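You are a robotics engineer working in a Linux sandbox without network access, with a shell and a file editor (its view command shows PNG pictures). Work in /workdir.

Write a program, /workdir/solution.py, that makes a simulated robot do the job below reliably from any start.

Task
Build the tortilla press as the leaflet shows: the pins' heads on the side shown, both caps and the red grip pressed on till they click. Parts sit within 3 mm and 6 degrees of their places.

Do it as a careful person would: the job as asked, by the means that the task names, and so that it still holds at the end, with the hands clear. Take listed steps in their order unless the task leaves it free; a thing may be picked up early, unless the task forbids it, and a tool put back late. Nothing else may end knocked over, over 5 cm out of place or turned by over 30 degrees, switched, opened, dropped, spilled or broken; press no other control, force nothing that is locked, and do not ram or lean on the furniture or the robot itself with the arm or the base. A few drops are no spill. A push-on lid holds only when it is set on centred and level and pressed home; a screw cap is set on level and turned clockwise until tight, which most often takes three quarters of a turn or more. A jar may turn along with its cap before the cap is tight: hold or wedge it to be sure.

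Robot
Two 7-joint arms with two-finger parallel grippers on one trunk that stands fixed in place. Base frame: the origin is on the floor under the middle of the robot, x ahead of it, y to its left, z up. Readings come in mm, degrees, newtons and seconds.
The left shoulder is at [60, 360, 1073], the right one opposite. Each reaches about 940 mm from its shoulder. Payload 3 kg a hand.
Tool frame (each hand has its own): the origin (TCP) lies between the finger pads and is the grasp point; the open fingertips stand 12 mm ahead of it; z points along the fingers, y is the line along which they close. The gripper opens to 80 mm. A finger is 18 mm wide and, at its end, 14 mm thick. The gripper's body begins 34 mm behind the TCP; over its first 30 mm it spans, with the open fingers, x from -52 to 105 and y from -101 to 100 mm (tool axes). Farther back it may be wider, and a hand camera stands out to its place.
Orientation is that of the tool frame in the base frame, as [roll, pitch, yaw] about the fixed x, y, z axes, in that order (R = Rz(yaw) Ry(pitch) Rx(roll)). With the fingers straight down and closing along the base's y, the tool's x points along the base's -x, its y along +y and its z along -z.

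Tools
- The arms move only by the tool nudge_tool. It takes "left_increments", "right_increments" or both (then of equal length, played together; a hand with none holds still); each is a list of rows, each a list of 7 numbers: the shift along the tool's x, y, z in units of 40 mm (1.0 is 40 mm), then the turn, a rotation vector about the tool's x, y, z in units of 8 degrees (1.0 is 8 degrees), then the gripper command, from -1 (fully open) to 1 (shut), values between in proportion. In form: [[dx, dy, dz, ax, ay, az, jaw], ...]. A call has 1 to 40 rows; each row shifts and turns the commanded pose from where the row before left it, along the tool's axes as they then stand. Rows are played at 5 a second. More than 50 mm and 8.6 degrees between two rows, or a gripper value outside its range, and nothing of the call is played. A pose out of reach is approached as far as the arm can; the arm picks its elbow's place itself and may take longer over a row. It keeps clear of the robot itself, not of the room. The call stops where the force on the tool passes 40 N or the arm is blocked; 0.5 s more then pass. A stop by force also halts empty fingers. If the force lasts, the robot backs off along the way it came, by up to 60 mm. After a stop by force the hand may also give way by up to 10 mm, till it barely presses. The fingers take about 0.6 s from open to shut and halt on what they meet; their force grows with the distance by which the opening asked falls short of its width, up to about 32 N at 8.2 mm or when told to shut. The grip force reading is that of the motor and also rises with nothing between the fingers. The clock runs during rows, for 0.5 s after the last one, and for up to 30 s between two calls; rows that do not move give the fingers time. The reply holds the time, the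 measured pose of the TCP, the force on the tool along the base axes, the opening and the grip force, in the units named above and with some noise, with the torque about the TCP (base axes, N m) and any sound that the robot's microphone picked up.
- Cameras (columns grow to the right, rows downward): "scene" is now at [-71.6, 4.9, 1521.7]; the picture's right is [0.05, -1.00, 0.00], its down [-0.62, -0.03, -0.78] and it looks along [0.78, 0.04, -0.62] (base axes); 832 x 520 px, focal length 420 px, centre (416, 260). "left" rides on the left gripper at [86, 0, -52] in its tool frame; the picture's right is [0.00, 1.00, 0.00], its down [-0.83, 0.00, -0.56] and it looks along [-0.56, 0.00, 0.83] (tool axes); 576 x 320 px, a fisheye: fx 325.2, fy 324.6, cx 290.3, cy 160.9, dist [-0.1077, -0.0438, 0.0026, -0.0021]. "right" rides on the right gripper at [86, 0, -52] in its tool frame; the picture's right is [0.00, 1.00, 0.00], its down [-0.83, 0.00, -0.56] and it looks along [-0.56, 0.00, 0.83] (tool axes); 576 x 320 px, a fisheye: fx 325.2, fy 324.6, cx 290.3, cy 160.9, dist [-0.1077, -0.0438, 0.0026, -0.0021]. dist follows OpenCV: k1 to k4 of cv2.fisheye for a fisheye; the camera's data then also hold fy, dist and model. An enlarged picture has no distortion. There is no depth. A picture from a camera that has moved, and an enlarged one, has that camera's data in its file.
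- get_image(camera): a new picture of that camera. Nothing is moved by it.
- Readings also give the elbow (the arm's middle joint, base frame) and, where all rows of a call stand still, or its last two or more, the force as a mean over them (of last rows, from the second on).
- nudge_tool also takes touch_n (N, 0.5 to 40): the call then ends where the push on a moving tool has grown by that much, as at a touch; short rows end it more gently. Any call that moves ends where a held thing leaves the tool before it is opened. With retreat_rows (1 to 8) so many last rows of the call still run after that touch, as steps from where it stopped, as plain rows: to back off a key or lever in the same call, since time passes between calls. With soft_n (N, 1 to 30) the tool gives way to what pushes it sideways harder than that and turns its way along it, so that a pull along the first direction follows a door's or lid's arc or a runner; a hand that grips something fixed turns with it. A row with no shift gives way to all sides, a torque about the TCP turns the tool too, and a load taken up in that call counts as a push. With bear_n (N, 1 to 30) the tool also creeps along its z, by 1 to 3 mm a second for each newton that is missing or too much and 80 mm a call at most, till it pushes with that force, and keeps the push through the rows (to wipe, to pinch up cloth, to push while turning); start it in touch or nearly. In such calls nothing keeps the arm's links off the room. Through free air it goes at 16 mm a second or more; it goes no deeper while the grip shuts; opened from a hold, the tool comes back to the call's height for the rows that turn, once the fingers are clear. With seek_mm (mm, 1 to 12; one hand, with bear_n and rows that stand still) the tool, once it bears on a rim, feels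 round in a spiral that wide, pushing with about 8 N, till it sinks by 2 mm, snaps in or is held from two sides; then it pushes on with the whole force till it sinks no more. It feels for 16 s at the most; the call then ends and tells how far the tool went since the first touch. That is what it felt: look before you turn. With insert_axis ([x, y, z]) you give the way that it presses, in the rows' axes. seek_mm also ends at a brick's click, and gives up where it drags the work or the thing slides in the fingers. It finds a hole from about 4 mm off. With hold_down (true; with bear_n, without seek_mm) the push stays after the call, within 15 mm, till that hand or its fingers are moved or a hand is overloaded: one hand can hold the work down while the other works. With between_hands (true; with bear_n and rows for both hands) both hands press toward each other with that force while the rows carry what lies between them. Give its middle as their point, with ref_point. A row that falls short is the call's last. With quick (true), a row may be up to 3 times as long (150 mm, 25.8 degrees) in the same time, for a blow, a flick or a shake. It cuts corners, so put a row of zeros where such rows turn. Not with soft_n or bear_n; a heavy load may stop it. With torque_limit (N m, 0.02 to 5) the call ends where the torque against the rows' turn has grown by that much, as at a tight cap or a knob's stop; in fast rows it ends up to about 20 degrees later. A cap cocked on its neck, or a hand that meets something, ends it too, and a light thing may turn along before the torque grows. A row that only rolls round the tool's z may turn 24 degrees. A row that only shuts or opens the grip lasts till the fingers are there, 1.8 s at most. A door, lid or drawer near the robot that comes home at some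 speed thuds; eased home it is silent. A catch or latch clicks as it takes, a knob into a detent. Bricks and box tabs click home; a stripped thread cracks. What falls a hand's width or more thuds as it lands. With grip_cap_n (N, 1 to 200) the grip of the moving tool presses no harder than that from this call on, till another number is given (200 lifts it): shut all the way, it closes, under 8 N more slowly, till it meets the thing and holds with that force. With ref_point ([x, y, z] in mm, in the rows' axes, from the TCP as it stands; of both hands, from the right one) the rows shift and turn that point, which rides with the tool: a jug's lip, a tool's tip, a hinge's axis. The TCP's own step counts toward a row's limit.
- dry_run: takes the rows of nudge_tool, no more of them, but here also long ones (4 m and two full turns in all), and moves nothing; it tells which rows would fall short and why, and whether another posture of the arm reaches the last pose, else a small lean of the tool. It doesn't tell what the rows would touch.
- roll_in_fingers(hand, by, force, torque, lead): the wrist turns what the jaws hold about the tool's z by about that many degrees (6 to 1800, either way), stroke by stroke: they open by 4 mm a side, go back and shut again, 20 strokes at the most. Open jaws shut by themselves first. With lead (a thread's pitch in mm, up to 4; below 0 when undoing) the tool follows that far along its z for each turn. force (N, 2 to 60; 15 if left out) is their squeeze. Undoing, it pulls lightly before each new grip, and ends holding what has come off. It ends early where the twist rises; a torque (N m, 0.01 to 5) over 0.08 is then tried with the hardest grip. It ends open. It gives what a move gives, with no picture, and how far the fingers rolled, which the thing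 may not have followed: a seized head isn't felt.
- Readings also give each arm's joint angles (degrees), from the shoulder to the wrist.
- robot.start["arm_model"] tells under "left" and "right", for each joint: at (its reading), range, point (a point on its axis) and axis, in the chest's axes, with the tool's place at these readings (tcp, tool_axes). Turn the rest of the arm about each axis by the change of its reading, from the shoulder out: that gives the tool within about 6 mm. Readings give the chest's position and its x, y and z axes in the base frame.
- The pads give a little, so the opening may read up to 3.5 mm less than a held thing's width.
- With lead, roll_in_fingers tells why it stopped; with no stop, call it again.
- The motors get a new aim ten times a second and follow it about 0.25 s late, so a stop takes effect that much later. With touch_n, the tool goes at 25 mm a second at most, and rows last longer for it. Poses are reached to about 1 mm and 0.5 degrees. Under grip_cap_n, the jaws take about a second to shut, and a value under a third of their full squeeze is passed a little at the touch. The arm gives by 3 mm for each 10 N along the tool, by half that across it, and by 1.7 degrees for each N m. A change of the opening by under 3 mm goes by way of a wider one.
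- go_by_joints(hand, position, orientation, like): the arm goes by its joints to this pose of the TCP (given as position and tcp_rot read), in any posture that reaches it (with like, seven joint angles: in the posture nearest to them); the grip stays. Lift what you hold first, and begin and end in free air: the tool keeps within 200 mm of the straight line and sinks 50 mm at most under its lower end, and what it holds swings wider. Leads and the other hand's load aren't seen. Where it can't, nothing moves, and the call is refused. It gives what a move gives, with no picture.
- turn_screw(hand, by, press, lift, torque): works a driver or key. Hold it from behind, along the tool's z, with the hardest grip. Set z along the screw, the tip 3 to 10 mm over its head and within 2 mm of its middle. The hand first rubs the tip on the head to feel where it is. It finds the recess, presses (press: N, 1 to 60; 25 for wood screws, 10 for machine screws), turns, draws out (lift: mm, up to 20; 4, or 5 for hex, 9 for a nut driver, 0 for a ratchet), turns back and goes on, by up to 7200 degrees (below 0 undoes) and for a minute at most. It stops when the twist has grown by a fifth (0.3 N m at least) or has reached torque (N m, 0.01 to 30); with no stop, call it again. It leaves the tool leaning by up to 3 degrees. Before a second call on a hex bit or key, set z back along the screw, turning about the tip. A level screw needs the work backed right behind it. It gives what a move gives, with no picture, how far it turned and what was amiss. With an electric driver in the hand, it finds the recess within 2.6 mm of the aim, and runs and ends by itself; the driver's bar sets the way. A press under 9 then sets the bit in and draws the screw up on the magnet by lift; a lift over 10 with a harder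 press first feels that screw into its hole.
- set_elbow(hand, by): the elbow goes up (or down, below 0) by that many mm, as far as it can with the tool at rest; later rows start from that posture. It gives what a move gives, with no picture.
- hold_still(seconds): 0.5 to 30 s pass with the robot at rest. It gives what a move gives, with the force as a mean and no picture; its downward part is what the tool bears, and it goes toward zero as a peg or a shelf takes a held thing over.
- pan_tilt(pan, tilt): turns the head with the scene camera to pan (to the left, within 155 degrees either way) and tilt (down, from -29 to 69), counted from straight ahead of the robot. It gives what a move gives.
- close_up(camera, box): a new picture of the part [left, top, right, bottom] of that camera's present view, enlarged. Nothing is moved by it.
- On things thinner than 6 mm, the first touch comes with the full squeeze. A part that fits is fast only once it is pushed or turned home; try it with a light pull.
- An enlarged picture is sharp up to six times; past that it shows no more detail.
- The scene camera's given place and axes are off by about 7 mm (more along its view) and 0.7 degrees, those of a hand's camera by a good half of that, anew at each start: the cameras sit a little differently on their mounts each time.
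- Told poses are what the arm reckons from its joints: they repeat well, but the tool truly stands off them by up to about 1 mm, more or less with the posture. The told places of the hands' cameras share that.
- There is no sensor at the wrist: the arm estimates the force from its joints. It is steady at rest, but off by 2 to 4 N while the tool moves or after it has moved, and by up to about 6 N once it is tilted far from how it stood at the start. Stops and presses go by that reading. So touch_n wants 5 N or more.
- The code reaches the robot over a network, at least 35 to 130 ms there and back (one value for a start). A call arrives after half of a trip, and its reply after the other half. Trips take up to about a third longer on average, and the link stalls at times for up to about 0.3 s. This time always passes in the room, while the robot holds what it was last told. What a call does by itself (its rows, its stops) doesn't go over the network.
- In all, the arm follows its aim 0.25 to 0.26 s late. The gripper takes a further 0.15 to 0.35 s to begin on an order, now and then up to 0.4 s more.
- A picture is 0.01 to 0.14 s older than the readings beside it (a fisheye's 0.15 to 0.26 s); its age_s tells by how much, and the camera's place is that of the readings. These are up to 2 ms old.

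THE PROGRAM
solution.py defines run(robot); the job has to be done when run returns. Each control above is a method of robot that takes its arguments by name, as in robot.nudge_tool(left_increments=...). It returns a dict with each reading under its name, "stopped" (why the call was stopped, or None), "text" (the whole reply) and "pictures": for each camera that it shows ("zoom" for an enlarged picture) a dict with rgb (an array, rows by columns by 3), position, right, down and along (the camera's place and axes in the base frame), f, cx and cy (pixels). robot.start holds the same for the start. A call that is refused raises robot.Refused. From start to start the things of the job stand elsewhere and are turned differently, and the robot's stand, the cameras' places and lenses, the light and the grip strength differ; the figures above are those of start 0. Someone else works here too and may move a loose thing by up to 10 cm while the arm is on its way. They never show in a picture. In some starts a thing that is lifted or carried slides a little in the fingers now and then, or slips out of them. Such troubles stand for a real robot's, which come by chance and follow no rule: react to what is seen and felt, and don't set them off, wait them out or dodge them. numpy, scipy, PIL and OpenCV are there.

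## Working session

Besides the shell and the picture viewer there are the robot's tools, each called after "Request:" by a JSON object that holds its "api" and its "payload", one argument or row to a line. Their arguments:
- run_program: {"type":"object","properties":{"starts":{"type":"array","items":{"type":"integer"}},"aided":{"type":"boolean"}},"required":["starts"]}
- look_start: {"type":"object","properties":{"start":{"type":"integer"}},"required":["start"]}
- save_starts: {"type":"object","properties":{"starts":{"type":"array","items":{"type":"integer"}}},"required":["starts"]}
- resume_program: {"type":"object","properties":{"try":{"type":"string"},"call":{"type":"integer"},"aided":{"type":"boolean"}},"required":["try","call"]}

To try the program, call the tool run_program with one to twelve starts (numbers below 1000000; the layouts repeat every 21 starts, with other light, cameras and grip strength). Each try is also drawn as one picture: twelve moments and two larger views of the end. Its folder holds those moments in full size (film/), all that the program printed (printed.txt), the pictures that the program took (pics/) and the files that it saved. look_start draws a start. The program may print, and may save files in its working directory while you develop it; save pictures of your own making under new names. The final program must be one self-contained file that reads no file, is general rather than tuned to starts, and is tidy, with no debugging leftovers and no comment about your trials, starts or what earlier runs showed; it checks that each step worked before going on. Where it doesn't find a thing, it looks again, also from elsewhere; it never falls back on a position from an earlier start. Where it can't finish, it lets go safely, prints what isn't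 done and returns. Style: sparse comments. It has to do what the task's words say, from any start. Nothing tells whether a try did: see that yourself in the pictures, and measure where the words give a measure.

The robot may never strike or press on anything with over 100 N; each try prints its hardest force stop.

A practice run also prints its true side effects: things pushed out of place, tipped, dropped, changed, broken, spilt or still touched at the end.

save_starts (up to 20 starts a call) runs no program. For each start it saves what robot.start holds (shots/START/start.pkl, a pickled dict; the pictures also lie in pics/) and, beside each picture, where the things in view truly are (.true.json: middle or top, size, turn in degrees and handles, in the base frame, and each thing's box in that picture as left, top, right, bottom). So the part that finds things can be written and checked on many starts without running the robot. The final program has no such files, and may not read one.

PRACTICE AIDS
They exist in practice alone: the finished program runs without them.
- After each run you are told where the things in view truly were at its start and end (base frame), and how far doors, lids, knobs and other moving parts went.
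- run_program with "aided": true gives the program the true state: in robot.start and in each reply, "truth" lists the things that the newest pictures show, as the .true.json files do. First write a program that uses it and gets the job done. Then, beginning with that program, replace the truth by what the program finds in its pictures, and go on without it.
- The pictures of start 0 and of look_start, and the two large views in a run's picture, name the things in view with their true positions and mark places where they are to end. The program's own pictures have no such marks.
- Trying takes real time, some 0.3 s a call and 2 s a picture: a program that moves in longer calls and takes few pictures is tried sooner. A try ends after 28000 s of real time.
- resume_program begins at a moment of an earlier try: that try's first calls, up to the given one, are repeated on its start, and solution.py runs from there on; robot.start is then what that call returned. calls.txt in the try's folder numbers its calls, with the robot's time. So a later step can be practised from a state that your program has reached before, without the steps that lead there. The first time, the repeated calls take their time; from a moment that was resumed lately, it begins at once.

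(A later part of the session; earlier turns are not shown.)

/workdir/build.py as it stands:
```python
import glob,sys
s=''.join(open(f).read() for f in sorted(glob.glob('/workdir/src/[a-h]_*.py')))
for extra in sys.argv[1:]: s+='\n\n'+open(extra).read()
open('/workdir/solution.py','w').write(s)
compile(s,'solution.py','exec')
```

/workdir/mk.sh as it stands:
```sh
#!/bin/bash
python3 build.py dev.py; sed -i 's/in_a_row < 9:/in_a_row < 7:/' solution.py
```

```bash
cd /workdir; sed -n 331,670p src/f_job.py
```

```text
                       for option in options if option[1] is thing)

        for arm, hold, shift in plan.tugs(body.arms, thing, fetchable):
            self.park(body.other(arm))
            arm.asked = 80
            self.travel(arm, backed(thing.pose @ hold, 70), thing.pose @ hold)
            self.inspect(arm, thing, 14)
            body.set_jaws(arm, 0)
            top = frame((thing.pose @ hold)[:3, 3], arm.pose[:3, :3])
            body.trim(arm, shifted(top, Z * 12), 1)
            body.feel(arm, shifted(top, -Z * 4), 5, 1)
            body.play({arm: arm.leg(arm.pose, shifted(arm.pose, shift), 4)}, bear_n=6)
            body.go(arm, backed(arm.pose, 50))
            thing.pose = shifted(thing.pose, shift)
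            self.locate(thing, arm=arm)
            break

    def draw_rest(self, arm):
        """The rest is no part of the press, so it is moved once only, and by less than 5 cm."""
        rest, pins = self.room.rest, self.room.on_rest()
        if self.seize(arm, rest, bool):
            self.rest_drawn, start = True, arm.pose
            self.body.feel(arm, shifted(start, unit((arm.hubs[0] - rest.pose[:3, 3]) * [1, 1, 0]) * 41), 12, 4)
            for thing in (rest, *pins):
                thing.pose = shifted(thing.pose, (arm.pose - start)[:3, 3] * [1, 1, 0])
            self.let_go(arm)

    def footing(self, seat):
        """The pose of the base as the part that this seat is on has it."""
        if seat not in UNDER:
            return self.base.pose
        T = self.fitted[UNDER[seat]].pose
        flips = [np.eye(3)] + FLIPS.get(UNDER[seat], [])
        return max((T @ frame(R=flip) @ inv(SEATS[UNDER[seat]][0]) for flip in flips), key=lambda T: T[2, 2])

    def sight(self, arm, seat):
        """Measures the held part against the press, from the hand and from the head."""
        thing, base = arm.load, self.base
        home = base.pose @ SEATS[seat][0]
        around = np.vstack([apply(thing.pose, thing.shape.corners), cube(home[:3, 3], 60)])
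        near = self.body.shoot(arm, around)
        seen = thing.kind != 'plate' and self.refit(near, base, BASE_PLAY)
        if seat in UNDER:
            self.refit(near, self.fitted[UNDER[seat]], (0.7, 1.5, 0.3, 0.1, 0.1, 0.8))
        far = self.body.shoot_scene(np.vstack([around, apply(base.pose, base.shape.corners)]))
        T, support = fit([far], base.shape, base.pose, (3, 3, 0.3, 0.1, 0.1, 0.2), 3, far.pose[:3, :3],
                         cover=self.room.cover(base))
        shots = [near]
        if near.f <= 450:
            shots.insert(0, self.body.shoot(arm, apply(thing.pose, thing.shape.corners * 1.3), 300))
        if support > 0.5 and apart(T, base.pose)[0] < 7:
            far.pose = base.pose @ inv(T) @ far.pose
            shots += [far] if thing.kind != 'cap' else []
        elif not seen:
            raise Setback('the base is not where it was')
        if not self.look_in_hand(arm, shots):
            raise Setback(f'the {thing.kind} is not seen in the hand')

    def aim(self, arm, seat):
        """The pose of the hand when the part that it holds is home."""
        tool = self.plan.seating(arm, arm.load, arm.load.local, arm.width, seat, self.footing(seat))
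        if tool is None:
            raise Setback(f'the {arm.load.kind} is held badly')
        return shifted(tool, self.base.pose[:3, 0] * AIM_OFF.get(seat, 0))

    def line_up(self, arm, seat):
        """Brings the held part in line with its seat; gives the hand's pose at home and the way in."""
        _, way, distance = SEATS[seat]
        for look in range(5):
            self.check_load(arm)
            tool, inward = self.aim(arm, seat), self.footing(seat)[:3, :3] @ way
            staged = shifted(tool, -inward * (distance + (0 if look else 8)))
            error = (staged - arm.pose)[:3, 3]
            settled = look and norm(np.cross(error, inward)) < 1.5 and apart(staged, arm.pose)[1] < 1
            if look == 0 or apart(staged, arm.pose)[1] > 20:
                self.travel(arm, staged, tool)
            else:
                self.body.trim(arm, staged)
            if settled or look == 4:
                return tool, inward
            self.sight(arm, seat)

    def slide_in(self, arm, seat, depth, enough, helper=None):
        """Slides the held part to a depth from home; where it catches, it is drawn back and tried a little aside."""
        post = helper and helper.pose
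        for offset in ((0, 0), (0, 0), (0, 1.4), (0, -1.4), (1.3, 0), (-1.3, 0), (0, 2.8), (0, -2.8)):
            tool, inward = self.line_up(arm, seat)
            start = arm.pose
            tool = shifted(tool, offset[0] * tool[:3, 1] + offset[1] * np.cross(inward, tool[:3, 1]))
            if any(offset):
                self.body.trim(arm, shifted(tool, -inward * SEATS[seat][2]))
            self.body.feel(arm, shifted(tool, inward * depth), 8, 1.5)
            self.check_load(arm)
            yielded = (helper.pose - post)[:3, 3] @ inward if helper else 0
            if (arm.pose - tool)[:3, 3] @ inward - yielded > enough:
                return tool, inward
            self.body.go(arm, start, 5)
            if yielded > 1:
                self.body.feel(helper, post, 6, 0.7)
        if seat == 'high pin':
            self.fitted.pop('lever').attach(None)
        raise Setback(f'the {seat} does not go in')

    def press(self, arm, seat, helper=None):
        """Pushes the held part on, against the other hand if there is one, till it clicks."""
        body, clicks, post = self.body, self.body.clicks, helper and helper.pose
        tool, inward = self.slide_in(arm, seat, -3, -5.5, helper)
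        idle = arm.force
        if body.clicks == clicks:
            body.feel(arm, shifted(tool, inward), 7, 0.5)
        for _ in range(24):
            self.check_load(arm)
            beyond, push = (arm.pose - tool)[:3, 3] @ inward, (idle - arm.force) @ inward
            if body.clicks > clicks or beyond > 6 or push > 25:
                break
            steps = {arm: [shifted(arm.pose, inward * 0.7)]}
            if helper:
                lag = 0.7 if push > helper.force @ inward + 6 else np.clip((helper.pose - post)[:3, 3] @ inward, 0, 1)
                steps[helper] = [shifted(helper.pose, -inward * lag)]
            if body.play(steps):
                break
        eased = np.clip((idle - arm.force) @ inward * 0.15, 0, 3)
        body.play({hand: [shifted(hand.pose, inward * by)] for hand, by in ((arm, -eased), (helper, eased)) if hand})
        if body.clicks <= clicks:
            body.feel(arm, shifted(tool, -inward * SEATS[seat][2]), 20, 3)
            raise Setback(f'the {seat} did not click')

    def straighten(self, arm, seat):
        """Brings the plate or the lever into line with the base, by the held part that is on it."""
        home, under, hinge = SEATS[seat][0], self.fitted[UNDER[seat]], HINGES[UNDER[seat]]
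        ways, play = (X + Y, 1.3) if seat == 'block' else (Y, 0)

        def offset():
            return (inv(self.base.pose) @ arm.load.pose - home)[:3, 3] * ways

        before, height = offset(), arm.pose[2, 3] + 0.6
        for goal in (-unit(before) * play, 0) if norm(before) > 0.7 else ():
            for _ in range(3):
                miss = self.base.pose[:3, :3] @ (goal - offset())
                target = shifted(arm.pose, miss + Z * (height - arm.pose[2, 3]))
                if norm(miss) < 0.4 or self.body.feel(arm, target, 8, 0.7):
                    break
        under.local = turned(under.local, Z * np.degrees((offset() - before)[1] / (home[0, 3] - hinge[0])), hinge)

    def correct(self, seat):
        """Takes hold of the block or the grip again while it is seen to sit too far aside."""
        thing = self.fitted[seat]

        def usable(grasp):
            return abs(grasp.tool[:3, 1] @ self.base.pose[:3, 1]) > 0.9

        for _ in range(2):
            aside = norm(self.error(thing, seat)[0] * (X + Y if seat == 'block' else Y))
            arm = aside > 1.9 and next((a for a in self.body.arms if self.plan.grasp(a, thing, usable)), None)
            if not arm or not self.take(arm, thing, usable):
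                break
            self.straighten(arm, seat)
            self.leave(arm, seat)

    def butt_lever(self, arm):
        """Brings the lever's hole in line with the posts' by touching the stop behind them."""
        along, aimed = self.base.pose[:3, 0], shifted(arm.pose, -self.base.pose[:3, 0] * AIM_OFF['lever'])
        touched = self.body.feel(arm, shifted(aimed, along * 6 + Z * 0.5), 6, 0.6)
        self.body.go(arm, shifted(arm.pose, -along * 1.8) if touched else aimed)
        arm.load.pose = shifted(arm.load.pose, along * (SEATS['lever'][0] - inv(self.base.pose) @ arm.load.pose)[0, 3])

    def measure(self, shot, thing, seat):
        """Finds a part on the press; tells whether it is seen in its seat. A pin may stand out, a hinged part swing."""
        shape, (home, way, _), believed = thing.shape, SEATS[seat], thing.local
        guesses, shifts = [believed, frame(home[:3, 3], believed[:3, :3])], np.zeros((1, 3))
        if shape.period:
            guesses = [T @ frame(R=rot(X * shape.period * k / 3)) for T in guesses for k in range(3)]
            shifts = np.outer(np.arange(-30 if thing.kind == 'pin' else -6, 7, 1.2), self.base.pose[:3, :3] @ way)
        elif seat in HINGES:
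            guesses = [turned(believed, Z * a, HINGES[seat]) for a in spread(6, 0.3)]
        guesses = [self.base.pose @ T for T in guesses]
        (_, thing.pose), = search(shot, shape, guesses, shifts, 1.2, self.room.cover(thing), 1)
        spin = 10 * abs(way) if shape.period else np.zeros(3)
        seen = self.refit(shot, thing, (2, 3, 0.5, *(1.5 + spin)), 3)
        offset, angle = self.error(thing, seat, apply(inv(home), HINGES[seat]) if seat in HINGES else None)
        if not seen or norm(np.cross(offset, way) if thing.kind == 'pin' else offset) > 4 or angle > 5:
            thing.local = believed
            return False
        if not shape.period:
            upright = turned(thing.local, swing(thing.local[:3, 2], np.sign(thing.local[2, 2]) * Z))
            thing.local = frame((*upright[:2, 3], home[2, 3]), upright[:3, :3])
        return True

    def error(self, thing, seat, point=None):
        """How a part's middle, or another point of it, lies from its place, and how far the part is turned."""
        home, T = SEATS[seat][0], thing.local
        offset = apply(T - home, thing.shape.centre if point is None else point)
        if thing.shape.period:
            return offset, norm(swing(T[:3, 0], home[:3, 0]))
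        return offset, min(apart(T @ frame(R=flip), home)[1] for flip in [np.eye(3)] + FLIPS.get(thing.kind, []))

    def leave(self, arm, seat):
        """Lets go of a part and looks whether it is in its seat, if need be also from higher up."""
        thing, clicks = arm.load, self.body.clicks
        self.let_go(arm, self.base, 130 if thing.shape.radius > 100 else 70)
        for look in range(2):
            if look:
                self.locate(self.base, arm=arm)
            pose, corners = thing.pose, thing.shape.corners
            shot = self.body.shoot(arm, apply(pose, corners * 1.2 + np.sign(corners) * 25))
            self.refit(shot, self.base, BASE_PLAY)
            thing.pose = pose
            if seen := self.measure(shot, thing, seat):
                break
        if self.body.clicks < clicks or not (seen or seat in PRESSED):
            self.fitted.pop(seat, None)
            thing.attach(None)
            raise Setback(f'the {seat} is not in its place')
        self.fitted[seat] = thing

    def bring_base_round(self, first):
        """The base is to stand in reach, with its low posts toward the robot and room for a hand beside the lever."""
        room, (x, y), yaw = self.room, self.base.pose[:2, 3], yaw_of(self.base.pose)
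        if first or abs(x - room.front - BERTH) > 30 or abs(yaw) > 14 or not -140 < y < 215:
            beside = [t.pose[1, 3] + 192 for t in room.known() if t.kind in ('lever', 'grip') and t.carrier is None]
            if not self.slide_base(0, min(max([0, *beside]), 175)) and abs(yaw_of(self.base.pose)) > 25:
                raise Setback('there is no way to turn the base')

    def fit_plate(self):
        plate, yaw = self.room.plate, yaw_of(self.base.pose)
        usable = self.plan.good_for(self.left, plate, 'plate')
        if plate.local is not None and not (self.room.is_propped(plate, plate.pose)
                                            or self.plan.grasp(self.left, plate, usable)):
            self.slide_base(yaw - wrap(yaw, 180), self.base.pose[1, 3])
        self.fit_loose([self.left, self.right], 'plate')

    def fit_loose(self, arms, seat):
        arm = self.fetch(arms, seat)
        self.slide_in(arm, seat, *((-2.5, -7) if arm.load.kind == 'pin' else (1.5, -2.5)))
        if seat in UNDER:
            self.straighten(arm, seat)
        if seat == 'lever':
            self.butt_lever(arm)
        self.leave(arm, seat)
        if seat == 'block':
            self.correct(seat)

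    def back_pin(self, arm, seat):
        """Pushes a pin home with the shut fingers of a hand and keeps them there."""
        body, pin = self.body, self.fitted[seat]
        out = Y * (12 + max(0, -self.error(pin, seat)[0][1]))
        head = apply(SEATS[seat][0], X * -48.5)
        holds = [frame(head - R @ (-8, 0, 11), R) for R in (pointing(-90, 30, lean) for lean in (15, 25, 5, 35))]
        hold = next((h for h in holds if self.plan.fits(arm, self.base.pose @ shifted(h, -out), [0])), None)
        if hold is None:
            raise Setback('the head of the pin is out of reach')
        arm.asked = 80
        self.travel(arm, backed(self.base.pose @ shifted(hold, -out), 60))
        self.refit(body.shoot(arm, cube(apply(self.base.pose, head), 70)), self.base, (2, 2, 0.6, 0.1, 0.1, 0.5))
        body.set_jaws(arm, 0)
        before = self.base.pose @ shifted(hold, -out)
        body.trim(arm, backed(before, 25))
        if body.feel(arm, before, 8, 2):
            raise Setback('the fingers met something on their way to the pin')
        body.feel(arm, self.base.pose @ shifted(hold, Y), 6, 0.7)
        if (inv(self.base.pose) @ arm.pose - hold)[1, 3] < -7:
            raise Setback('the pin does not go home')
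        pin.local = shifted(pin.local, -Y * self.error(pin, seat)[0][1])

    def fit_cap(self, seat):
        arm, helper, across = self.fetch([self.left], seat), self.right, self.base.pose[:3, 1]
        self.travel(arm, shifted(self.aim(arm, seat), across * 50))
        self.back_pin(helper, seat.replace('cap', 'pin'))
        self.press(arm, seat, helper)
        self.body.go(helper, backed(shifted(helper.pose, -across * 8), 40), 6)
        self.park(helper)
        self.leave(arm, seat)

    def fit_grip(self):
        arm = self.fetch([self.right, self.left], 'grip')
        self.press(arm, 'grip')
        # Pressing has driven the lever to the end of its play.
        self.body.go(arm, shifted(arm.pose, -self.base.pose[:3, 0] * 1.2))
        self.straighten(arm, 'grip')
        self.leave(arm, 'grip')
        self.correct('grip')

    def step(self, seat):
        if seat == 'plate':
            return self.fit_plate()
        self.bring_base_round(seat == 'low pin')
        if seat in UNDER:
            self.review()
        if seat == 'grip':
            return self.fit_grip()
        if seat.endswith('cap'):
            return self.fit_cap(seat)
        self.fit_loose([self.left, self.right] if seat == 'block' else [self.right, self.left], seat)

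    def review(self):
        """Looks over the press; a loose part that has left its seat counts as not fitted."""
        shot = self.locate(self.base)
        seen = [seat for seat, thing in self.fitted.items() if self.measure(shot, thing, seat)]
        last = next(reversed(self.fitted), 'grip')
        if last not in seen and last not in PRESSED:
            self.fitted.pop(last).attach(None)
            raise Setback(f'the {last} has left its place')
        return seen

    def build(self):
        setbacks = in_a_row = 0
        while len(self.fitted) < len(SEATS) and setbacks < 40 and in_a_row < 9:
            try:
                if not self.ready:
                    self.first_look(setbacks)
                elif in_a_row:
                    self.free_hands()
                    self.overview()
                    if self.fitted:
                        self.review()
                self.step(next(seat for seat in SEATS if seat not in self.fitted))
                in_a_row = 0
            except Exception as setback:
                print(f'Setback: {setback}.')
                setbacks, in_a_row = setbacks + 1, in_a_row + 1
            self.plan.caution = np.clip(3 - in_a_row, 0, 2)
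        self.finish()

    def sits_true(self, seat):
        """Whether a part is within the tolerance. A pin or a cap can only be off along its axis."""
        offset, angle = self.error(self.fitted[seat], seat)
        return norm(offset * (Y if seat.endswith(('pin', 'cap')) else 1)) <= TOLERANCE[0] and angle <= TOLERANCE[1]

    def finish(self):
        undone = [seat for seat in SEATS if seat not in self.fitted]
        with contextlib.suppress(Setback):
            undone = undone or [seat for seat in self.review() if not self.sits_true(seat)]
        if self.ready:
            self.free_hands()
        print(f'Not in place: {", ".join(undone)}.' if undone else 'The press is built.')


def run(robot):
    Builder(robot).build()
```

```bash
cd /workdir; printf '\n\n' > dev.cfg; echo "{'low pin':0.3,'low cap':0.3,'block':0.6,'lever':0.95,'high pin':0.6,'high cap':0.6,'grip':0.7}" > odds.cfg; ./mk.sh; ./fk.sh -b > /dev/null 2>&1 & sleep 1; cat fk.sh
```

```text
#!/bin/bash
(python3 fake.py $1 0 1 2 3 4 5 6 7 8 9 > /tmp/fa.txt 2>&1 & python3 fake.py $1 10 11 12 13 14 15 16 17 18 19 > /tmp/fb.txt 2>&1; wait; cat /tmp/fa.txt /tmp/fb.txt | cut -c1-${2:-220} | awk '{k=$4; c[k]++; if ($1!="BAD" || c[k]%4==1) print}')
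```

Request:
{"api": "run_program", "payload": {
  "starts": [107,1,3,4,11,12],
  "aided": true
}}

```text
start 107: the program ran to its end; ended at 840 s after 413 calls; force stops 0; side effects: none; picture: runs/044_start107/film.png
truly, at the start (base frame, mm): press base middle [725.0, 70.0, 970.0], turned 173.0 degrees; top plate middle [674.0, 335.0, 940.0], turned -94.0 degrees; pressure block middle [544.0, 448.0, 930.0], turned -178.0 degrees; press lever middle [727.0, -71.0, 926.0], turned 180.0 degrees; pivot pin middle [838.0, -155.0, 930.0], turned 83.0 degrees; pivot pin middle [893.0, -162.0, 930.0], turned 83.0 degrees; lever grip middle [710.0, -132.0, 929.0], turned -164.0 degrees; pin cap middle [684.0, -242.0, 924.0], turned -15.0 degrees; pin cap middle [535.0, -163.0, 924.0], turned -6.0 degrees; tortilla press leaflet middle [879.0, 410.0, 1048.0], turned -90.0 degrees; pin rest middle [864.0, -172.0, 923.0], turned -97.0 degrees
truly, at the end (base frame, mm): press base middle [647.0, 105.0, 970.0], turned 2.0 degrees; top plate middle [629.0, 105.0, 973.0], turned 2.0 degrees; pressure block middle [700.0, 108.0, 983.0], turned 3.0 degrees; press lever middle [637.0, 106.0, 1009.0], turned -177.0 degrees; pivot pin middle [538.0, 97.0, 977.0], turned 2.0 degrees; pivot pin middle [752.0, 106.0, 1008.0], turned 2.0 degrees; lever grip middle [495.0, 101.0, 1009.0], turned 12.0 degrees; pin cap middle [750.0, 153.0, 1008.0], turned 2.0 degrees; pin cap middle [536.0, 144.0, 977.0], turned 2.0 degrees
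truly, parts that move: wrap drawer slides from 0 (shut) to 357 (open) mm: 0 at the start, 0 to 0 on the way, 0 at the end; baking tool drawer slides from 0 (shut) to 357 (open) mm: 0 at the start, 0 to 0 on the way, 0 at the end
.................................................................
.......................................................................................................................................................................................................
.......................................................................................................................................................................................................
.......................................................................................................................................................................................................
.......................................................................................................................................................................................................
.......................................................................................................................................................................................................
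.......................................................................................................................................................................................................
.......................................................................................................................................................................................................
.......................................................................................................................................................................................................
.......................................................................................................................................................................................................
.......................................................................................................................................................................................................
.......................................................................................................................................................................................................

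[413 840s] END 8 ['146 dropped block', '218 dropped lever', '218 the lever has slipped out of the hand', '364 dropped grip', '364 the grip has slipped out of the hand'] pp 0.8 lp 0.4 lc 0.1 bb 1.1 ll 1.7 hp 0.4 hc 0.3 gg 2.4 cpu 105

start 1: the program ran to its end; ended at 713 s after 367 calls; force stops 0; side effects: none; picture: runs/044_start1/film.png
truly, at the start (base frame, mm): press base middle [746.0, -76.0, 970.0], turned 4.0 degrees; top plate middle [650.0, 199.0, 940.0], turned 79.0 degrees; pressure block middle [659.0, 390.0, 930.0], turned -19.0 degrees; press lever middle [735.0, -205.0, 926.0], turned -179.0 degrees; pivot pin middle [820.0, -381.0, 930.0], turned 93.0 degrees; pivot pin middle [876.0, -379.0, 930.0], turned 93.0 degrees; lever grip middle [593.0, -301.0, 929.0], turned 179.0 degrees; pin cap middle [725.0, -276.0, 924.0], turned 31.0 degrees; pin cap middle [655.0, -422.0, 924.0], turned 27.0 degrees
truly, at the end (base frame, mm): press base middle [647.0, -32.0, 970.0], turned -4.0 degrees; top plate middle [630.0, -30.0, 973.0], turned -4.0 degrees; pressure block middle [701.0, -36.0, 983.0], turned -4.0 degrees; press lever middle [637.0, -31.0, 1009.0], turned -3.0 degrees; pivot pin middle [538.0, -28.0, 977.0], turned -4.0 degrees; pivot pin middle [753.0, -41.0, 1008.0], turned -4.0 degrees; lever grip middle [495.0, -22.0, 1009.0], turned -83.0 degrees; pin cap middle [756.0, 5.0, 1008.0], turned -4.0 degrees; pin cap middle [542.0, 19.0, 977.0], turned -4.0 degrees
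truly, parts that move: wrap drawer slides from 0 (shut) to 357 (open) mm: 0 at the start, 0 to 0 on the way, 0 at the end; baking tool drawer slides from 0 (shut) to 357 (open) mm: 0 at the start, 0 to 0 on the way, 0 at the end
.......................................................................................................................................................
.......................................................................................................................................................................................................
.......................................................................................................................................................................................................
.......................................................................................................................................................................................................
.......................................................................................................................................................................................................
.......................................................................................................................................................................................................
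.......................................................................................................................................................................................................
.......................................................................................................................................................................................................
.......................................................................................................................................................................................................
.......................................................................................................................................................................................................
.......................................................................................................................................................................................................
.......................................................................................................................................................................................................

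[367 713s] END 8 ['192 dropped lever', '192 the lever has slipped out of the hand'] pp 1.2 lp 0.3 lc 1.1 bb 0.5 ll 0.8 hp 1.6 hc 1.2 gg 0.2 cpu 55

start 3: the program ran to its end; ended at 780 s after 382 calls; force stops 0; side effects: none; picture: runs/044_start3/film.png
truly, at the start (base frame, mm): press base middle [797.0, 83.0, 970.0], turned 2.0 degrees; top plate middle [619.0, 351.0, 940.0], turned 76.0 degrees; pressure block middle [634.0, 540.0, 930.0], turned 178.0 degrees; press lever middle [726.0, -62.0, 926.0], turned 171.0 degrees; pivot pin middle [833.0, -253.0, 930.0], turned 114.0 degrees; pivot pin middle [884.0, -231.0, 930.0], turned 114.0 degrees; lever grip middle [751.0, -163.0, 929.0], turned 175.0 degrees; pin cap middle [609.0, -130.0, 924.0], turned 4.0 degrees; pin cap middle [623.0, -309.0, 924.0], turned -26.0 degrees; tortilla press leaflet middle [846.0, 453.0, 1048.0], turned -90.0 degrees
truly, at the end (base frame, mm): press base middle [649.0, 128.0, 970.0], turned 0.0 degrees; top plate middle [631.0, 129.0, 973.0], turned 0.0 degrees; pressure block middle [703.0, 128.0, 983.0], turned -1.0 degrees; press lever middle [639.0, 128.0, 1009.0], turned -2.0 degrees; pivot pin middle [540.0, 125.0, 977.0], turned 0.0 degrees; pivot pin middle [755.0, 125.0, 1008.0], turned 0.0 degrees; lever grip middle [497.0, 129.0, 1009.0], turned 36.0 degrees; pin cap middle [540.0, 172.0, 977.0], turned 180.0 degrees; pin cap middle [755.0, 171.0, 1008.0], turned 0.0 degrees
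truly, parts that move: wrap drawer slides from 0 (shut) to 357 (open) mm: 0 at the start, 0 to 0 on the way, 0 at the end; baking tool drawer slides from 0 (shut) to 357 (open) mm: 0 at the start, 0 to 0 on the way, 0 at the end
.......................................................................................
.......................................................................................................................................................................................................
.......................................................................................................................................................................................................
.......................................................................................................................................................................................................
.......................................................................................................................................................................................................
.......................................................................................................................................................................................................
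.......................................................................................................................................................................................................
.......................................................................................................................................................................................................
.......................................................................................................................................................................................................
.......................................................................................................................................................................................................
.......................................................................................................................................................................................................
.......................................................................................................................................................................................................

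[382 780s] END 8 ['91 dropped low cap', '91 the cap has slipped out of the hand', '205 dropped lever', '205 the lever has slipped out of the hand'] pp 1.0 lp 0.3 lc 0.2 bb 0.2 ll 0.8 hp 0.8 hc 0.8 gg 0.8 cpu 64

start 4: the program ran to its end; ended at 827 s after 446 calls; force stops 0; side effects: none; picture: runs/044_start4/film.png
truly, at the start (base frame, mm): press base middle [829.0, 72.0, 970.0], turned -3.0 degrees; top plate middle [694.0, 302.0, 940.0], turned -82.0 degrees; pressure block middle [630.0, 529.0, 930.0], turned -74.0 degrees; press lever middle [770.0, -76.0, 926.0], turned 177.0 degrees; pivot pin middle [760.0, -205.0, 930.0], turned 101.0 degrees; pivot pin middle [815.0, -194.0, 930.0], turned 101.0 degrees; lever grip middle [649.0, -138.0, 929.0], turned -174.0 degrees; pin cap middle [628.0, -231.0, 924.0], turned 0.0 degrees; pin cap middle [626.0, -295.0, 924.0], turned -34.0 degrees; pin rest middle [790.0, -213.0, 923.0], turned -79.0 degrees
truly, at the end (base frame, mm): press base middle [700.0, 113.0, 970.0], turned -1.0 degrees; top plate middle [682.0, 113.0, 973.0], turned -1.0 degrees; pressure block middle [753.0, 112.0, 983.0], turned -1.0 degrees; press lever middle [689.0, 113.0, 1009.0], turned 0.0 degrees; pivot pin middle [805.0, 108.0, 1008.0], turned -1.0 degrees; pivot pin middle [591.0, 111.0, 977.0], turned -1.0 degrees; lever grip middle [547.0, 115.0, 1009.0], turned -24.0 degrees; pin cap middle [591.0, 158.0, 977.0], turned -1.0 degrees; pin cap middle [806.0, 154.0, 1008.0], turned 179.0 degrees
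truly, parts that move: wrap drawer slides from 0 (shut) to 357 (open) mm: 0 at the start, 0 to 0 on the way, 0 at the end; baking tool drawer slides from 0 (shut) to 357 (open) mm: 0 at the start, 0 to 0 on the way, 0 at the end
..........................................................................................................................................................
.......................................................................................................................................................................................................
.......................................................................................................................................................................................................
.......................................................................................................................................................................................................
.......................................................................................................................................................................................................
.......................................................................................................................................................................................................
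.......................................................................................................................................................................................................
.......................................................................................................................................................................................................
.......................................................................................................................................................................................................
.......................................................................................................................................................................................................
.......................................................................................................................................................................................................

[446 827s] END 8 ['143 dropped block', '143 the block has slipped out of the hand', '213 dropped lever', '213 the lever has slipped out of the hand', '328 dropped high cap', '328 the cap has slipped out of the hand', '401 dropped grip', '401 the grip has slipped out of the hand'] pp 0.3 lp 0.9 lc 0.7 bb 0.8 ll 0.3 hp 0.2 hc 0.8 gg 1.0 cpu 90

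start 11: the program ran to its end; ended at 888 s after 438 calls; force stops 0; side effects: none; picture: runs/044_start11/film.png
truly, at the start (base frame, mm): press base middle [698.0, 74.0, 970.0], turned 170.0 degrees; top plate middle [657.0, 393.0, 940.0], turned 76.0 degrees; pressure block middle [676.0, 585.0, 930.0], turned -136.0 degrees; press lever middle [709.0, -60.0, 926.0], turned 180.0 degrees; pivot pin middle [835.0, -153.0, 930.0], turned 116.0 degrees; pivot pin middle [885.0, -128.0, 930.0], turned 116.0 degrees; lever grip middle [706.0, -154.0, 929.0], turned -153.0 degrees; pin cap middle [754.0, -224.0, 924.0], turned 19.0 degrees; pin cap middle [657.0, -281.0, 924.0], turned 33.0 degrees; pin rest middle [866.0, -153.0, 923.0], turned -64.0 degrees
truly, at the end (base frame, mm): press base middle [650.0, 123.0, 970.0], turned 3.0 degrees; top plate middle [633.0, 122.0, 973.0], turned 3.0 degrees; pressure block middle [705.0, 126.0, 983.0], turned -177.0 degrees; press lever middle [640.0, 123.0, 1009.0], turned 5.0 degrees; pivot pin middle [542.0, 114.0, 977.0], turned 3.0 degrees; pivot pin middle [756.0, 126.0, 1008.0], turned 3.0 degrees; lever grip middle [498.0, 116.0, 1009.0], turned 63.0 degrees; pin cap middle [539.0, 160.0, 977.0], turned 3.0 degrees; pin cap middle [753.0, 172.0, 1008.0], turned 3.0 degrees
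truly, parts that move: wrap drawer slides from 0 (shut) to 357 (open) mm: 0 at the start, 0 to 0 on the way, 0 at the end; baking tool drawer slides from 0 (shut) to 357 (open) mm: 0 at the start, 0 to 0 on the way, 0 at the end
.....................................................................................
.......................................................................................................................................................................................................
.......................................................................................................................................................................................................
.......................................................................................................................................................................................................
.......................................................................................................................................................................................................
.......................................................................................................................................................................................................
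.......................................................................................................................................................................................................
.......................................................................................................................................................................................................
.......................................................................................................................................................................................................
.......................................................................................................................................................................................................
.......................................................................................................................................................................................................
.......................................................................................................................................................................................................

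[438 888s] END 8 ['167 dropped block', '167 the block has slipped out of the hand', '249 dropped lever', '249 the lever has slipped out of the hand'] pp 0.9 lp 0.9 lc 0.6 bb 1.3 ll 1.0 hp 0.8 hc 0.7 gg 1.7 cpu 77

start 12: the program ran to its end; ended at 1013 s after 477 calls; force stops 0; side effects: none; picture: runs/044_start12/film.png
truly, at the start (base frame, mm): press base middle [756.0, 135.0, 970.0], turned -7.0 degrees; top plate middle [650.0, 454.0, 940.0], turned -98.0 degrees; pressure block middle [614.0, 660.0, 930.0], turned 48.0 degrees; press lever middle [740.0, -16.0, 926.0], turned 172.0 degrees; pivot pin middle [855.0, -113.0, 930.0], turned 80.0 degrees; pivot pin middle [910.0, -123.0, 930.0], turned 80.0 degrees; lever grip middle [645.0, -93.0, 929.0], turned -165.0 degrees; pin cap middle [724.0, -218.0, 924.0], turned 32.0 degrees; pin cap middle [679.0, -285.0, 924.0], turned -20.0 degrees; tortilla press leaflet middle [876.0, 466.0, 1048.0], turned -88.0 degrees; pin rest middle [881.0, -132.0, 923.0], turned -100.0 degrees
truly, at the end (base frame, mm): press base middle [648.0, 171.0, 970.0], turned -2.0 degrees; top plate middle [631.0, 172.0, 973.0], turned -2.0 degrees; pressure block middle [703.0, 168.0, 983.0], turned -3.0 degrees; press lever middle [639.0, 172.0, 1009.0], turned -2.0 degrees; pivot pin middle [539.0, 171.0, 977.0], turned -2.0 degrees; pivot pin middle [754.0, 164.0, 1008.0], turned -2.0 degrees; lever grip middle [497.0, 176.0, 1009.0], turned 3.0 degrees; pin cap middle [755.0, 210.0, 1008.0], turned 178.0 degrees; pin cap middle [541.0, 217.0, 977.0], turned -2.0 degrees; fridge door middle [351.0, -719.0, 1262.0], turned to 0.0 degrees (shut 0.0, open 112.0)
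truly, parts that move: fridge door turns from 0 (shut) to 112 (open) degrees: 0 at the start, 0 to 0 on the way, 0 at the end; wrap drawer slides from 0 (shut) to 357 (open) mm: 0 at the start, 0 to 0 on the way, 0 at the end; baking tool drawer slides from 0 (shut) to 357 (open) mm: 0 at the start, 0 to 0 on the way, 0 at the end
....................................................................................................................................................
.......................................................................................................................................................................................................
.......................................................................................................................................................................................................
.......................................................................................................................................................................................................
.......................................................................................................................................................................................................
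.......................................................................................................................................................................................................
.......................................................................................................................................................................................................
.......................................................................................................................................................................................................
.......................................................................................................................................................................................................
.......................................................................................................................................................................................................
.......................................................................................................................................................................................................

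[477 1013s] END 8 ['210 dropped lever', '210 the lever has slipped out of the hand', '341 dropped high cap', '341 the cap has slipped out of the hand', '355 the cap is not where it was', '366 the cap is not where it was', '430 dropped grip', '430 the grip has slipped out of the hand'] pp 1.0 lp 0.8 lc 1.5 bb 1.7 ll 1.9 hp 1.0 hc 1.0 gg 1.3 cpu 204
```

View /workdir/runs/044_start107/film.png

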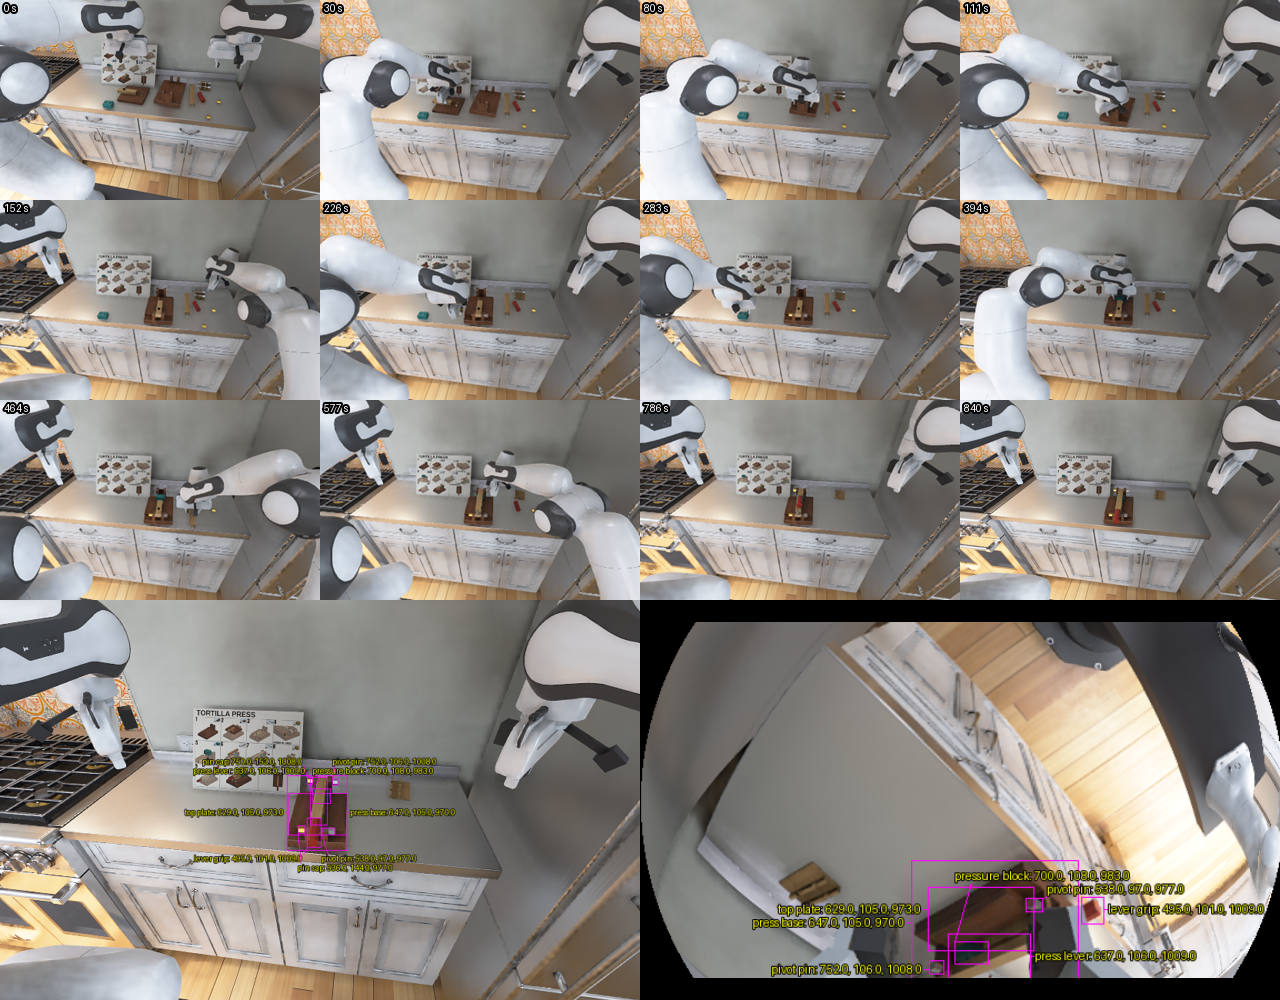

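```bash
cd /workdir; grep -n "lever" src/a_shapes.py; ./lg.sh 044_start107 185 262 150 | grep -v "match_propped\|^\[[0-9]* [0-9]*s\] [a-z]* \[" | head -120
```

```text
225:def lever_shape():
272:    'base': base_shape(), 'plate': plate_shape(), 'block': block_shape(), 'lever': lever_shape(),
[185 379s] fit sight base [185] 0.81 moved [-0.1 -0.2 0.1] [0.1 0. 0.1]
[186 379s] fit best_fit block [186, 184, 185] 0.91 moved [-0.4 0.1 0.1] [ 0. -0.2 -0. ]
[186 379s] fit best_fit block [186, 184, 185] 0.91 moved [1. 0.1 0.1] [ 0. 3.8 -0. ]
[186 379s] fit best_fit block [186, 184, 185] 0.52 moved [ 2.5 -0.3 -2. ] [0. 1.6 0.1]
[186 379s] in base [-0.6 -2. 28.1] r[ -0.1 -0.2 178.9] err [ 0.4 -0.6 1. ] yaw 0 tilt 0 | base err [0. 0.1 2.3] yaw 0 tilt 0
[188 384s] nudge 17 t8 l [700.6 106.9 986.4] F[-1.1 -0.7 5.2] w55.8 
[188 384s] straighten left block
[189 386s] nudge 6 t8 l [699.8 106.9 986.3] F[ 0.4 -3.8 4.4] w55.8 
[190 387s] nudge 5 t8 l [699. 108.9 986.4] F[-0.6 -3.5 2.3] w55.8 
[191 388s] nudge 2 t8 l [699. 108.9 986.3] F[-1. -3.4 2.2] w55.8 
[192 390s] nudge 5 t8 l [699.9 109.4 986.9] F[-3. -0.9 0.9] w55.8 
[193 392s] nudge 5 t8 l [700.8 107.3 986.9] F[-2.1 1.7 2.1] w55.8 
[194 392s] nudge 1 t8 l [700.9 107.2 986.9] F[-1.7 1.9 2.2] w55.8 
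[194 392s] let_go left base 70
[197 396s] fit refit base [197] 0.83 moved [ 0.1 -0.2 0.2] [-0. 0. 0.]
[197 396s] measure block block
[197 396s] fit refit block [197] 0.86 moved [ 0.1 -0.2 0.3] [-0. -0. 0.1]
[197 396s] error block True [ 0.1 -0.2 0. ] 0.619251394309074 err [0.1 0.1 1.1] yaw -0 tilt 0 | base err [0.2 0. 2.5] yaw 0 tilt 0
[197 396s] correct block
[197 396s] STEP lever cpu 26
[197 396s] locate lever
[199 407s] inspect right lever 25 0.7
[200 407s] match lever 0.77 [6.5 0.5 0.7] [-0. 0. 0.3]
[200 407s] match lever 0.83 [-19.7 0.3 0.7] [-0. 0.1 0.3]
[202 407s] -> [728.1 -71. 927.6] 0.3 err [1.1 0. 1.6] yaw 0 tilt 90
[202 407s] pick right lever
[203 410s] inspect right lever 14
[204 410s] match lever 0.91 [-0.1 -0.5 -0. ] [-0. 0. -0.]
[205 410s] -> [728. -71.5 927.6] 0.3 err [ 1. -0.5 1.6] yaw 0 tilt 90
[206 412s] inspect right lever 5
[207 412s] match lever 0.91 [ 0.8 -0.2 -0.3] [-0. 0.1 -0. ]
[208 412s] -> [728.1 -71.6 927.4] 0.3 err [ 1.1 -0.6 1.4] yaw 0 tilt 90
[211 419s] nudge 11 t8 r [723.6 -71.6 939.1] F[ 1. -0.9 -0.1] w47.6 
[215 425s] holds lever w 31.8 [-5.4 -0. 10.5] joints [23.7 37.3 -0.3 80.6 0.3 62.2 23. ]
[215 425s] slide_in right lever 1.5 -2.5
[216 430s] DROP lever [-37.2 -42.1 130.6]
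[217 431s] nudge 3 r [ 605.6 61.2 1057.7] F[ 0.4 -1.6 0.3] w39.8 heard: thud
[218 432s] SETBACK dropped lever
[218 432s] free_hands
[218 432s] SETBACK the lever has slipped out of the hand
[218 432s] let_go right
[221 440s] overview
[225 440s] top 915.8 front 502.0 right -406.0
[225 440s] review
[225 440s] locate base
[226 446s] inspect left base 25 0.7
[227 446s] match base 0.80 [ 1.3 1.2 -1. ] [ 0.1 0.2 -0.1]
[229 446s] -> [647.1 105.8 915.5] 2.3 err [1. 0.7 1.7] yaw 0 tilt 0
[230 446s] LANDED lever [(array([ -32., -202., 11.]), -178.0, 90)] found [ -32.9 -201.8 11.9]
[230 446s] measure plate plate
[230 446s] fit refit plate [227] 0.93 moved [ 0.5 0.5 -0.1] [-0.4 -0.2 -0.1]
[230 446s] error plate True [ 0.6 0.9 -0. ] 0.3822089023477011 err [0.8 0.9 0.2] yaw -0 tilt 0 | base err [1. 0.7 1.7] yaw 0 tilt 0
[230 446s] measure pin low pin
[230 446s] fit refit pin [227] 0.94 moved [0.5 0.4 0. ] [-0. -0.1 -0.1]
[230 446s] error low pin True [0.4 0.1 0.1] 1.0421441692159041 err [0.6 1.3 1.4] yaw -0 tilt 90 | base err [1. 0.7 1.7] yaw 0 tilt 0
[230 446s] measure cap low cap
[230 446s] fit refit cap [227] 0.90 moved [-1.7 -0.2 -0.1] [-0.4 11.5 0.8]
[230 446s] error low cap True [-1.7 -0.2 -0.1] 1.3896365113456781 err [-1.5 0.6 1. ] yaw 2 tilt 90 | base err [1. 0.7 1.7] yaw 0 tilt 0
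[230 446s] measure block block
[230 446s] fit refit block [227] 0.83 moved [0.3 1.4 0.2] [-0.2 -1.6 1.3]
[230 446s] error block True [0.3 1.4 0. ] 0.6481201715640905 err [1.1 1.2 0.3] yaw -0 tilt 0 | base err [1. 0.7 1.7] yaw 0 tilt 0
[230 446s] STEP lever cpu 31
[230 446s] locate lever
[232 454s] inspect right lever 25 0.7
[233 454s] match lever 0.83 [ 2.2 0.3 -0.8] [-0.1 -0.3 0.5]
[233 454s] match lever 0.76 [26.5 1. -0.5] [-0.1 0.7 0.6]
[235 454s] -> [624. -97.1 927.4] 1.6 err [ 1. -0.1 1.4] yaw -0 tilt 90
[235 454s] pick right lever
[236 458s] inspect right lever 14
[237 458s] match lever 0.88 [-0.1 -0.4 0.3] [-0. 0. 0.]
[238 458s] -> [623.9 -97.4 927.6] 1.6 err [ 0.9 -0.4 1.6] yaw -0 tilt 90
[239 460s] inspect right lever 5
[240 460s] match lever 0.87 [ 0.4 -0.4 -0.5] [ 0. -0.1 -0. ]
[241 460s] -> [624.2 -97.9 927.1] 1.6 err [ 1.2 -0.9 1.1] yaw -0 tilt 90
[244 467s] nudge 11 t8 r [619.6 -98.2 929.5] F[ 1.4 -1. -0.2] w47.9 
[247 471s] holds lever w 32.0 [-4.7 -0. 2.5] joints [ 22.9 19.6 2.4 110.7 -1.3 49.7 24.4]
[247 471s] slide_in right lever 1.5 -2.5
[248 477s] sight right lever
[249 477s] fit refit base [249] 0.93 moved [ 0.4 -0.4 0.3] [ 0. -0. 0.2]
[250 477s] fit sight base [250] 0.84 moved [-0. 0.4 -0.1] [0.1 0.1 0.1]
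[251 477s] fit best_fit lever [251, 249, 250] 0.80 moved [ 0.3 -0.3 -0.4] [-0. -0.5 -0.1]
[251 477s] fit best_fit lever [251, 249, 250] 0.80 moved [ 0.3 -0.3 -0.4] [-0. -0.5 -0.1]
[251 477s] fit best_fit lever [251, 249, 250] 0.70 moved [-0.4 -0.3 -2.9] [-0. -3.8 -0.1]
[251 477s] in base [-2.7 -0.1 41.9] r[-0. -0.4 -0.4] err [ 0.2 -0.6 1.7] yaw -30 tilt 90 | base err [1.4 0.3 2. ] yaw 1 tilt 0
[255 487s] nudge 27 t8 r [ 630.6 105. 1012.7] F[1.8 0.2 3.8] w32.0 
[255 487s] butt_lever right
[256 489s] nudge 16 t6 r [ 633. 105.6 1012.5] F[-0.6 -1.8 3. ] w32.0 stopped in row 10 : TOUCH
[257 490s] let_go right base 130
[260 496s] fit refit base [260] 0.86 moved [0.4 0.4 0. ] [ 0. -0.1 0.2]
[260 496s] measure lever lever
[260 496s] fit refit lever [260] 0.84 moved [-0.1 -0. -0.1] [0.4 0.6 0.5]
[260 496s] error lever True [-0.4 0.9 0. ] 0.043491435143494385 err [ 0.6 -0. 0.8] yaw -3 tilt 90 | base err [1.8 0.7 2. ] yaw 1 tilt 0
[260 496s] STEP high pin cpu 33
[260 496s] pick right pin
[261 505s] go_by_joints [35.1 40.2 7.3 49.5 -4.4 90.8 38.3] like [ 47.1 40.8 -15.6 49.4 10.4 91.1 32.9] got [ 46.2 40.4 -13.9 49.8 9.4 90.9 33.2]
[262 509s] inspect right pin 14
```

```bash
cd /workdir; sed -n 222,299p src/a_shapes.py; for r in runs/044_*; do echo $r; grep -A2 "inspect .* lever 25" $r/printed.txt | grep "match lever" | awk '{printf "%s %s | ", $1, $5} END {print ""}'; done
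```

```text
                 [hole(10.9, 0, y, 2, 15 * side, side) for y in (-15, 15) for side in (-1, 1)], 1.2, 15)


def lever_shape():
    bar = np.vstack([[[-99, 11], [-99, -11]], arc(116, 0, 11, -90, 90, 13)])
    return Shape([Solid(bar, 1, -16, 16, 'beech', (0.95, 0.95)), Solid(disc(9.8), 0, -127, -98, None, (0.9, 0))],
                 [hole(11.1, 116, 0, 1, 16 * side, side) for side in (-1, 1)], 2, 11)


def socket_shape(profile, length, colour, bore, band):
    return Shape([Solid(profile, 0, -length / 2, length / 2, colour, (0.8, 0.8))],
                 [hole(bore + 1.6, 0, 0, 0, length / 2, 1), groove(profile, band)],
                 1, profile[:, 1].max(), 360 / len(profile))


def pin_solids(y=0, z=0):
    return [Solid(polygon(6, 19, 0) + [y, z], 0, -48.5, -30.4, 'steel', (1, 1)),
            Solid(disc(8, y, z), 0, -31.5, 47.8, 'steel', (0, 1.1))]


def rest_solids():
    return [Solid(rect(x0, x1, -60, 60), 2, z0, z1, 'beech')
            for x0, x1, z0, z1 in [(-49.5, 24, 0, 4.5), (-15.8, -7.8, 4, 16.7), (16.2, 24, 4, 16.7)]]


def leaflet_shape():
    def on_face(y, z):
        return [z * 148 / 265 - 0.1, y, z]
    face = unit(np.array([-265, 0, 148.0]))
    lines = [mark(on_face(-201, z), on_face(202, z), face) for z in (8, 85, 162, 238)]
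    lines += [mark(on_face(y, 85), on_face(y, 238), face) for y in (-201, -100, 0.5, 101, 202)]
    return Shape([Solid(np.array([[0, 0], [193, 0], [148, 265.0]]), 1, -210, 210)], lines, 5)


def finger_shape(width):
    """Both fingers in the tool frame; the marks are the sharp edges of their pads."""
    solids, marks = [], []
    for side in (-1, 1):
        def at(x, y, z):
            return [x, side * (width / 2 + y), z]
        tip, shank = rect(0, 14.6, -6.3, 10.5), np.array([[8.3, -6.3], [16, -6.3], [27, -21], [27, -34], [14, -34]])
        solids += [Solid((p + [width / 2, 0]) * [side, 1], 0, -x, x) for p, x in ((tip, 9), (shank, 10))]
        marks += [mark(a, b, X) for a, b in [
            (at(8.8, 9.3, -5.3), at(8.8, 9.3, 6)), (at(8.8, 2, 8.9), at(8.8, 12, 8.9)),
            (at(8.8, 2, -6.3), at(8.8, 8, -6.3)), (at(-8.7, 1, -6.3), at(-8.7, 7.3, -6.3)),
            (at(7.8, 8.3, -6.3), at(-7.7, 8.3, -6.3))]]
    return Shape(solids, marks, 0.5, outline=False)


SHAPES = {
    'base': base_shape(), 'plate': plate_shape(), 'block': block_shape(), 'lever': lever_shape(),
    'grip': socket_shape(polygon(8, 28, 22.5), 85, 'red', 10.9, 12.5),
    'cap': socket_shape(polygon(6, 19, 0), 20, 'brass', 8.8, -4),
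    'pin': Shape(pin_solids(), (), 1, 9.5, 60), 'leaflet': leaflet_shape(), 'rest': Shape(rest_solids()),
    'full rest': Shape(rest_solids() + pin_solids(-28, 14.7) + pin_solids(28, 14.7)),
}


class Thing:
    """A part or a piece of the room. It lies loose, or goes along with its carrier: a hand or the base."""

    def __init__(self, kind):
        self.kind, self.shape = kind, SHAPES[kind]
        self.carrier = self.local = None
        self.handled = False

    @property
    def pose(self):
        return self.local if self.carrier is None else self.carrier.pose @ self.local

    @pose.setter
    def pose(self, T):
        self.local = T if self.carrier is None else inv(self.carrier.pose) @ T

    def attach(self, carrier):
        T = self.pose
        self.carrier = carrier
        self.pose = T
runs/044_start1
[175 0.79 | [175 0.69 | [206 0.77 | [206 0.78 | 
runs/044_start107
[200 0.77 | [200 0.83 | [233 0.83 | [233 0.76 | 
runs/044_start11
[232 0.79 | [232 0.72 | [263 0.77 | [263 0.82 | 
runs/044_start12
[192 0.82 | [192 0.74 | [224 0.73 | [224 0.75 | 
runs/044_start3
[188 0.79 | [188 0.74 | [219 0.84 | [219 0.79 | 
runs/044_start4
[195 0.82 | [195 0.77 | [227 0.82 | [227 0.84 | 
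```

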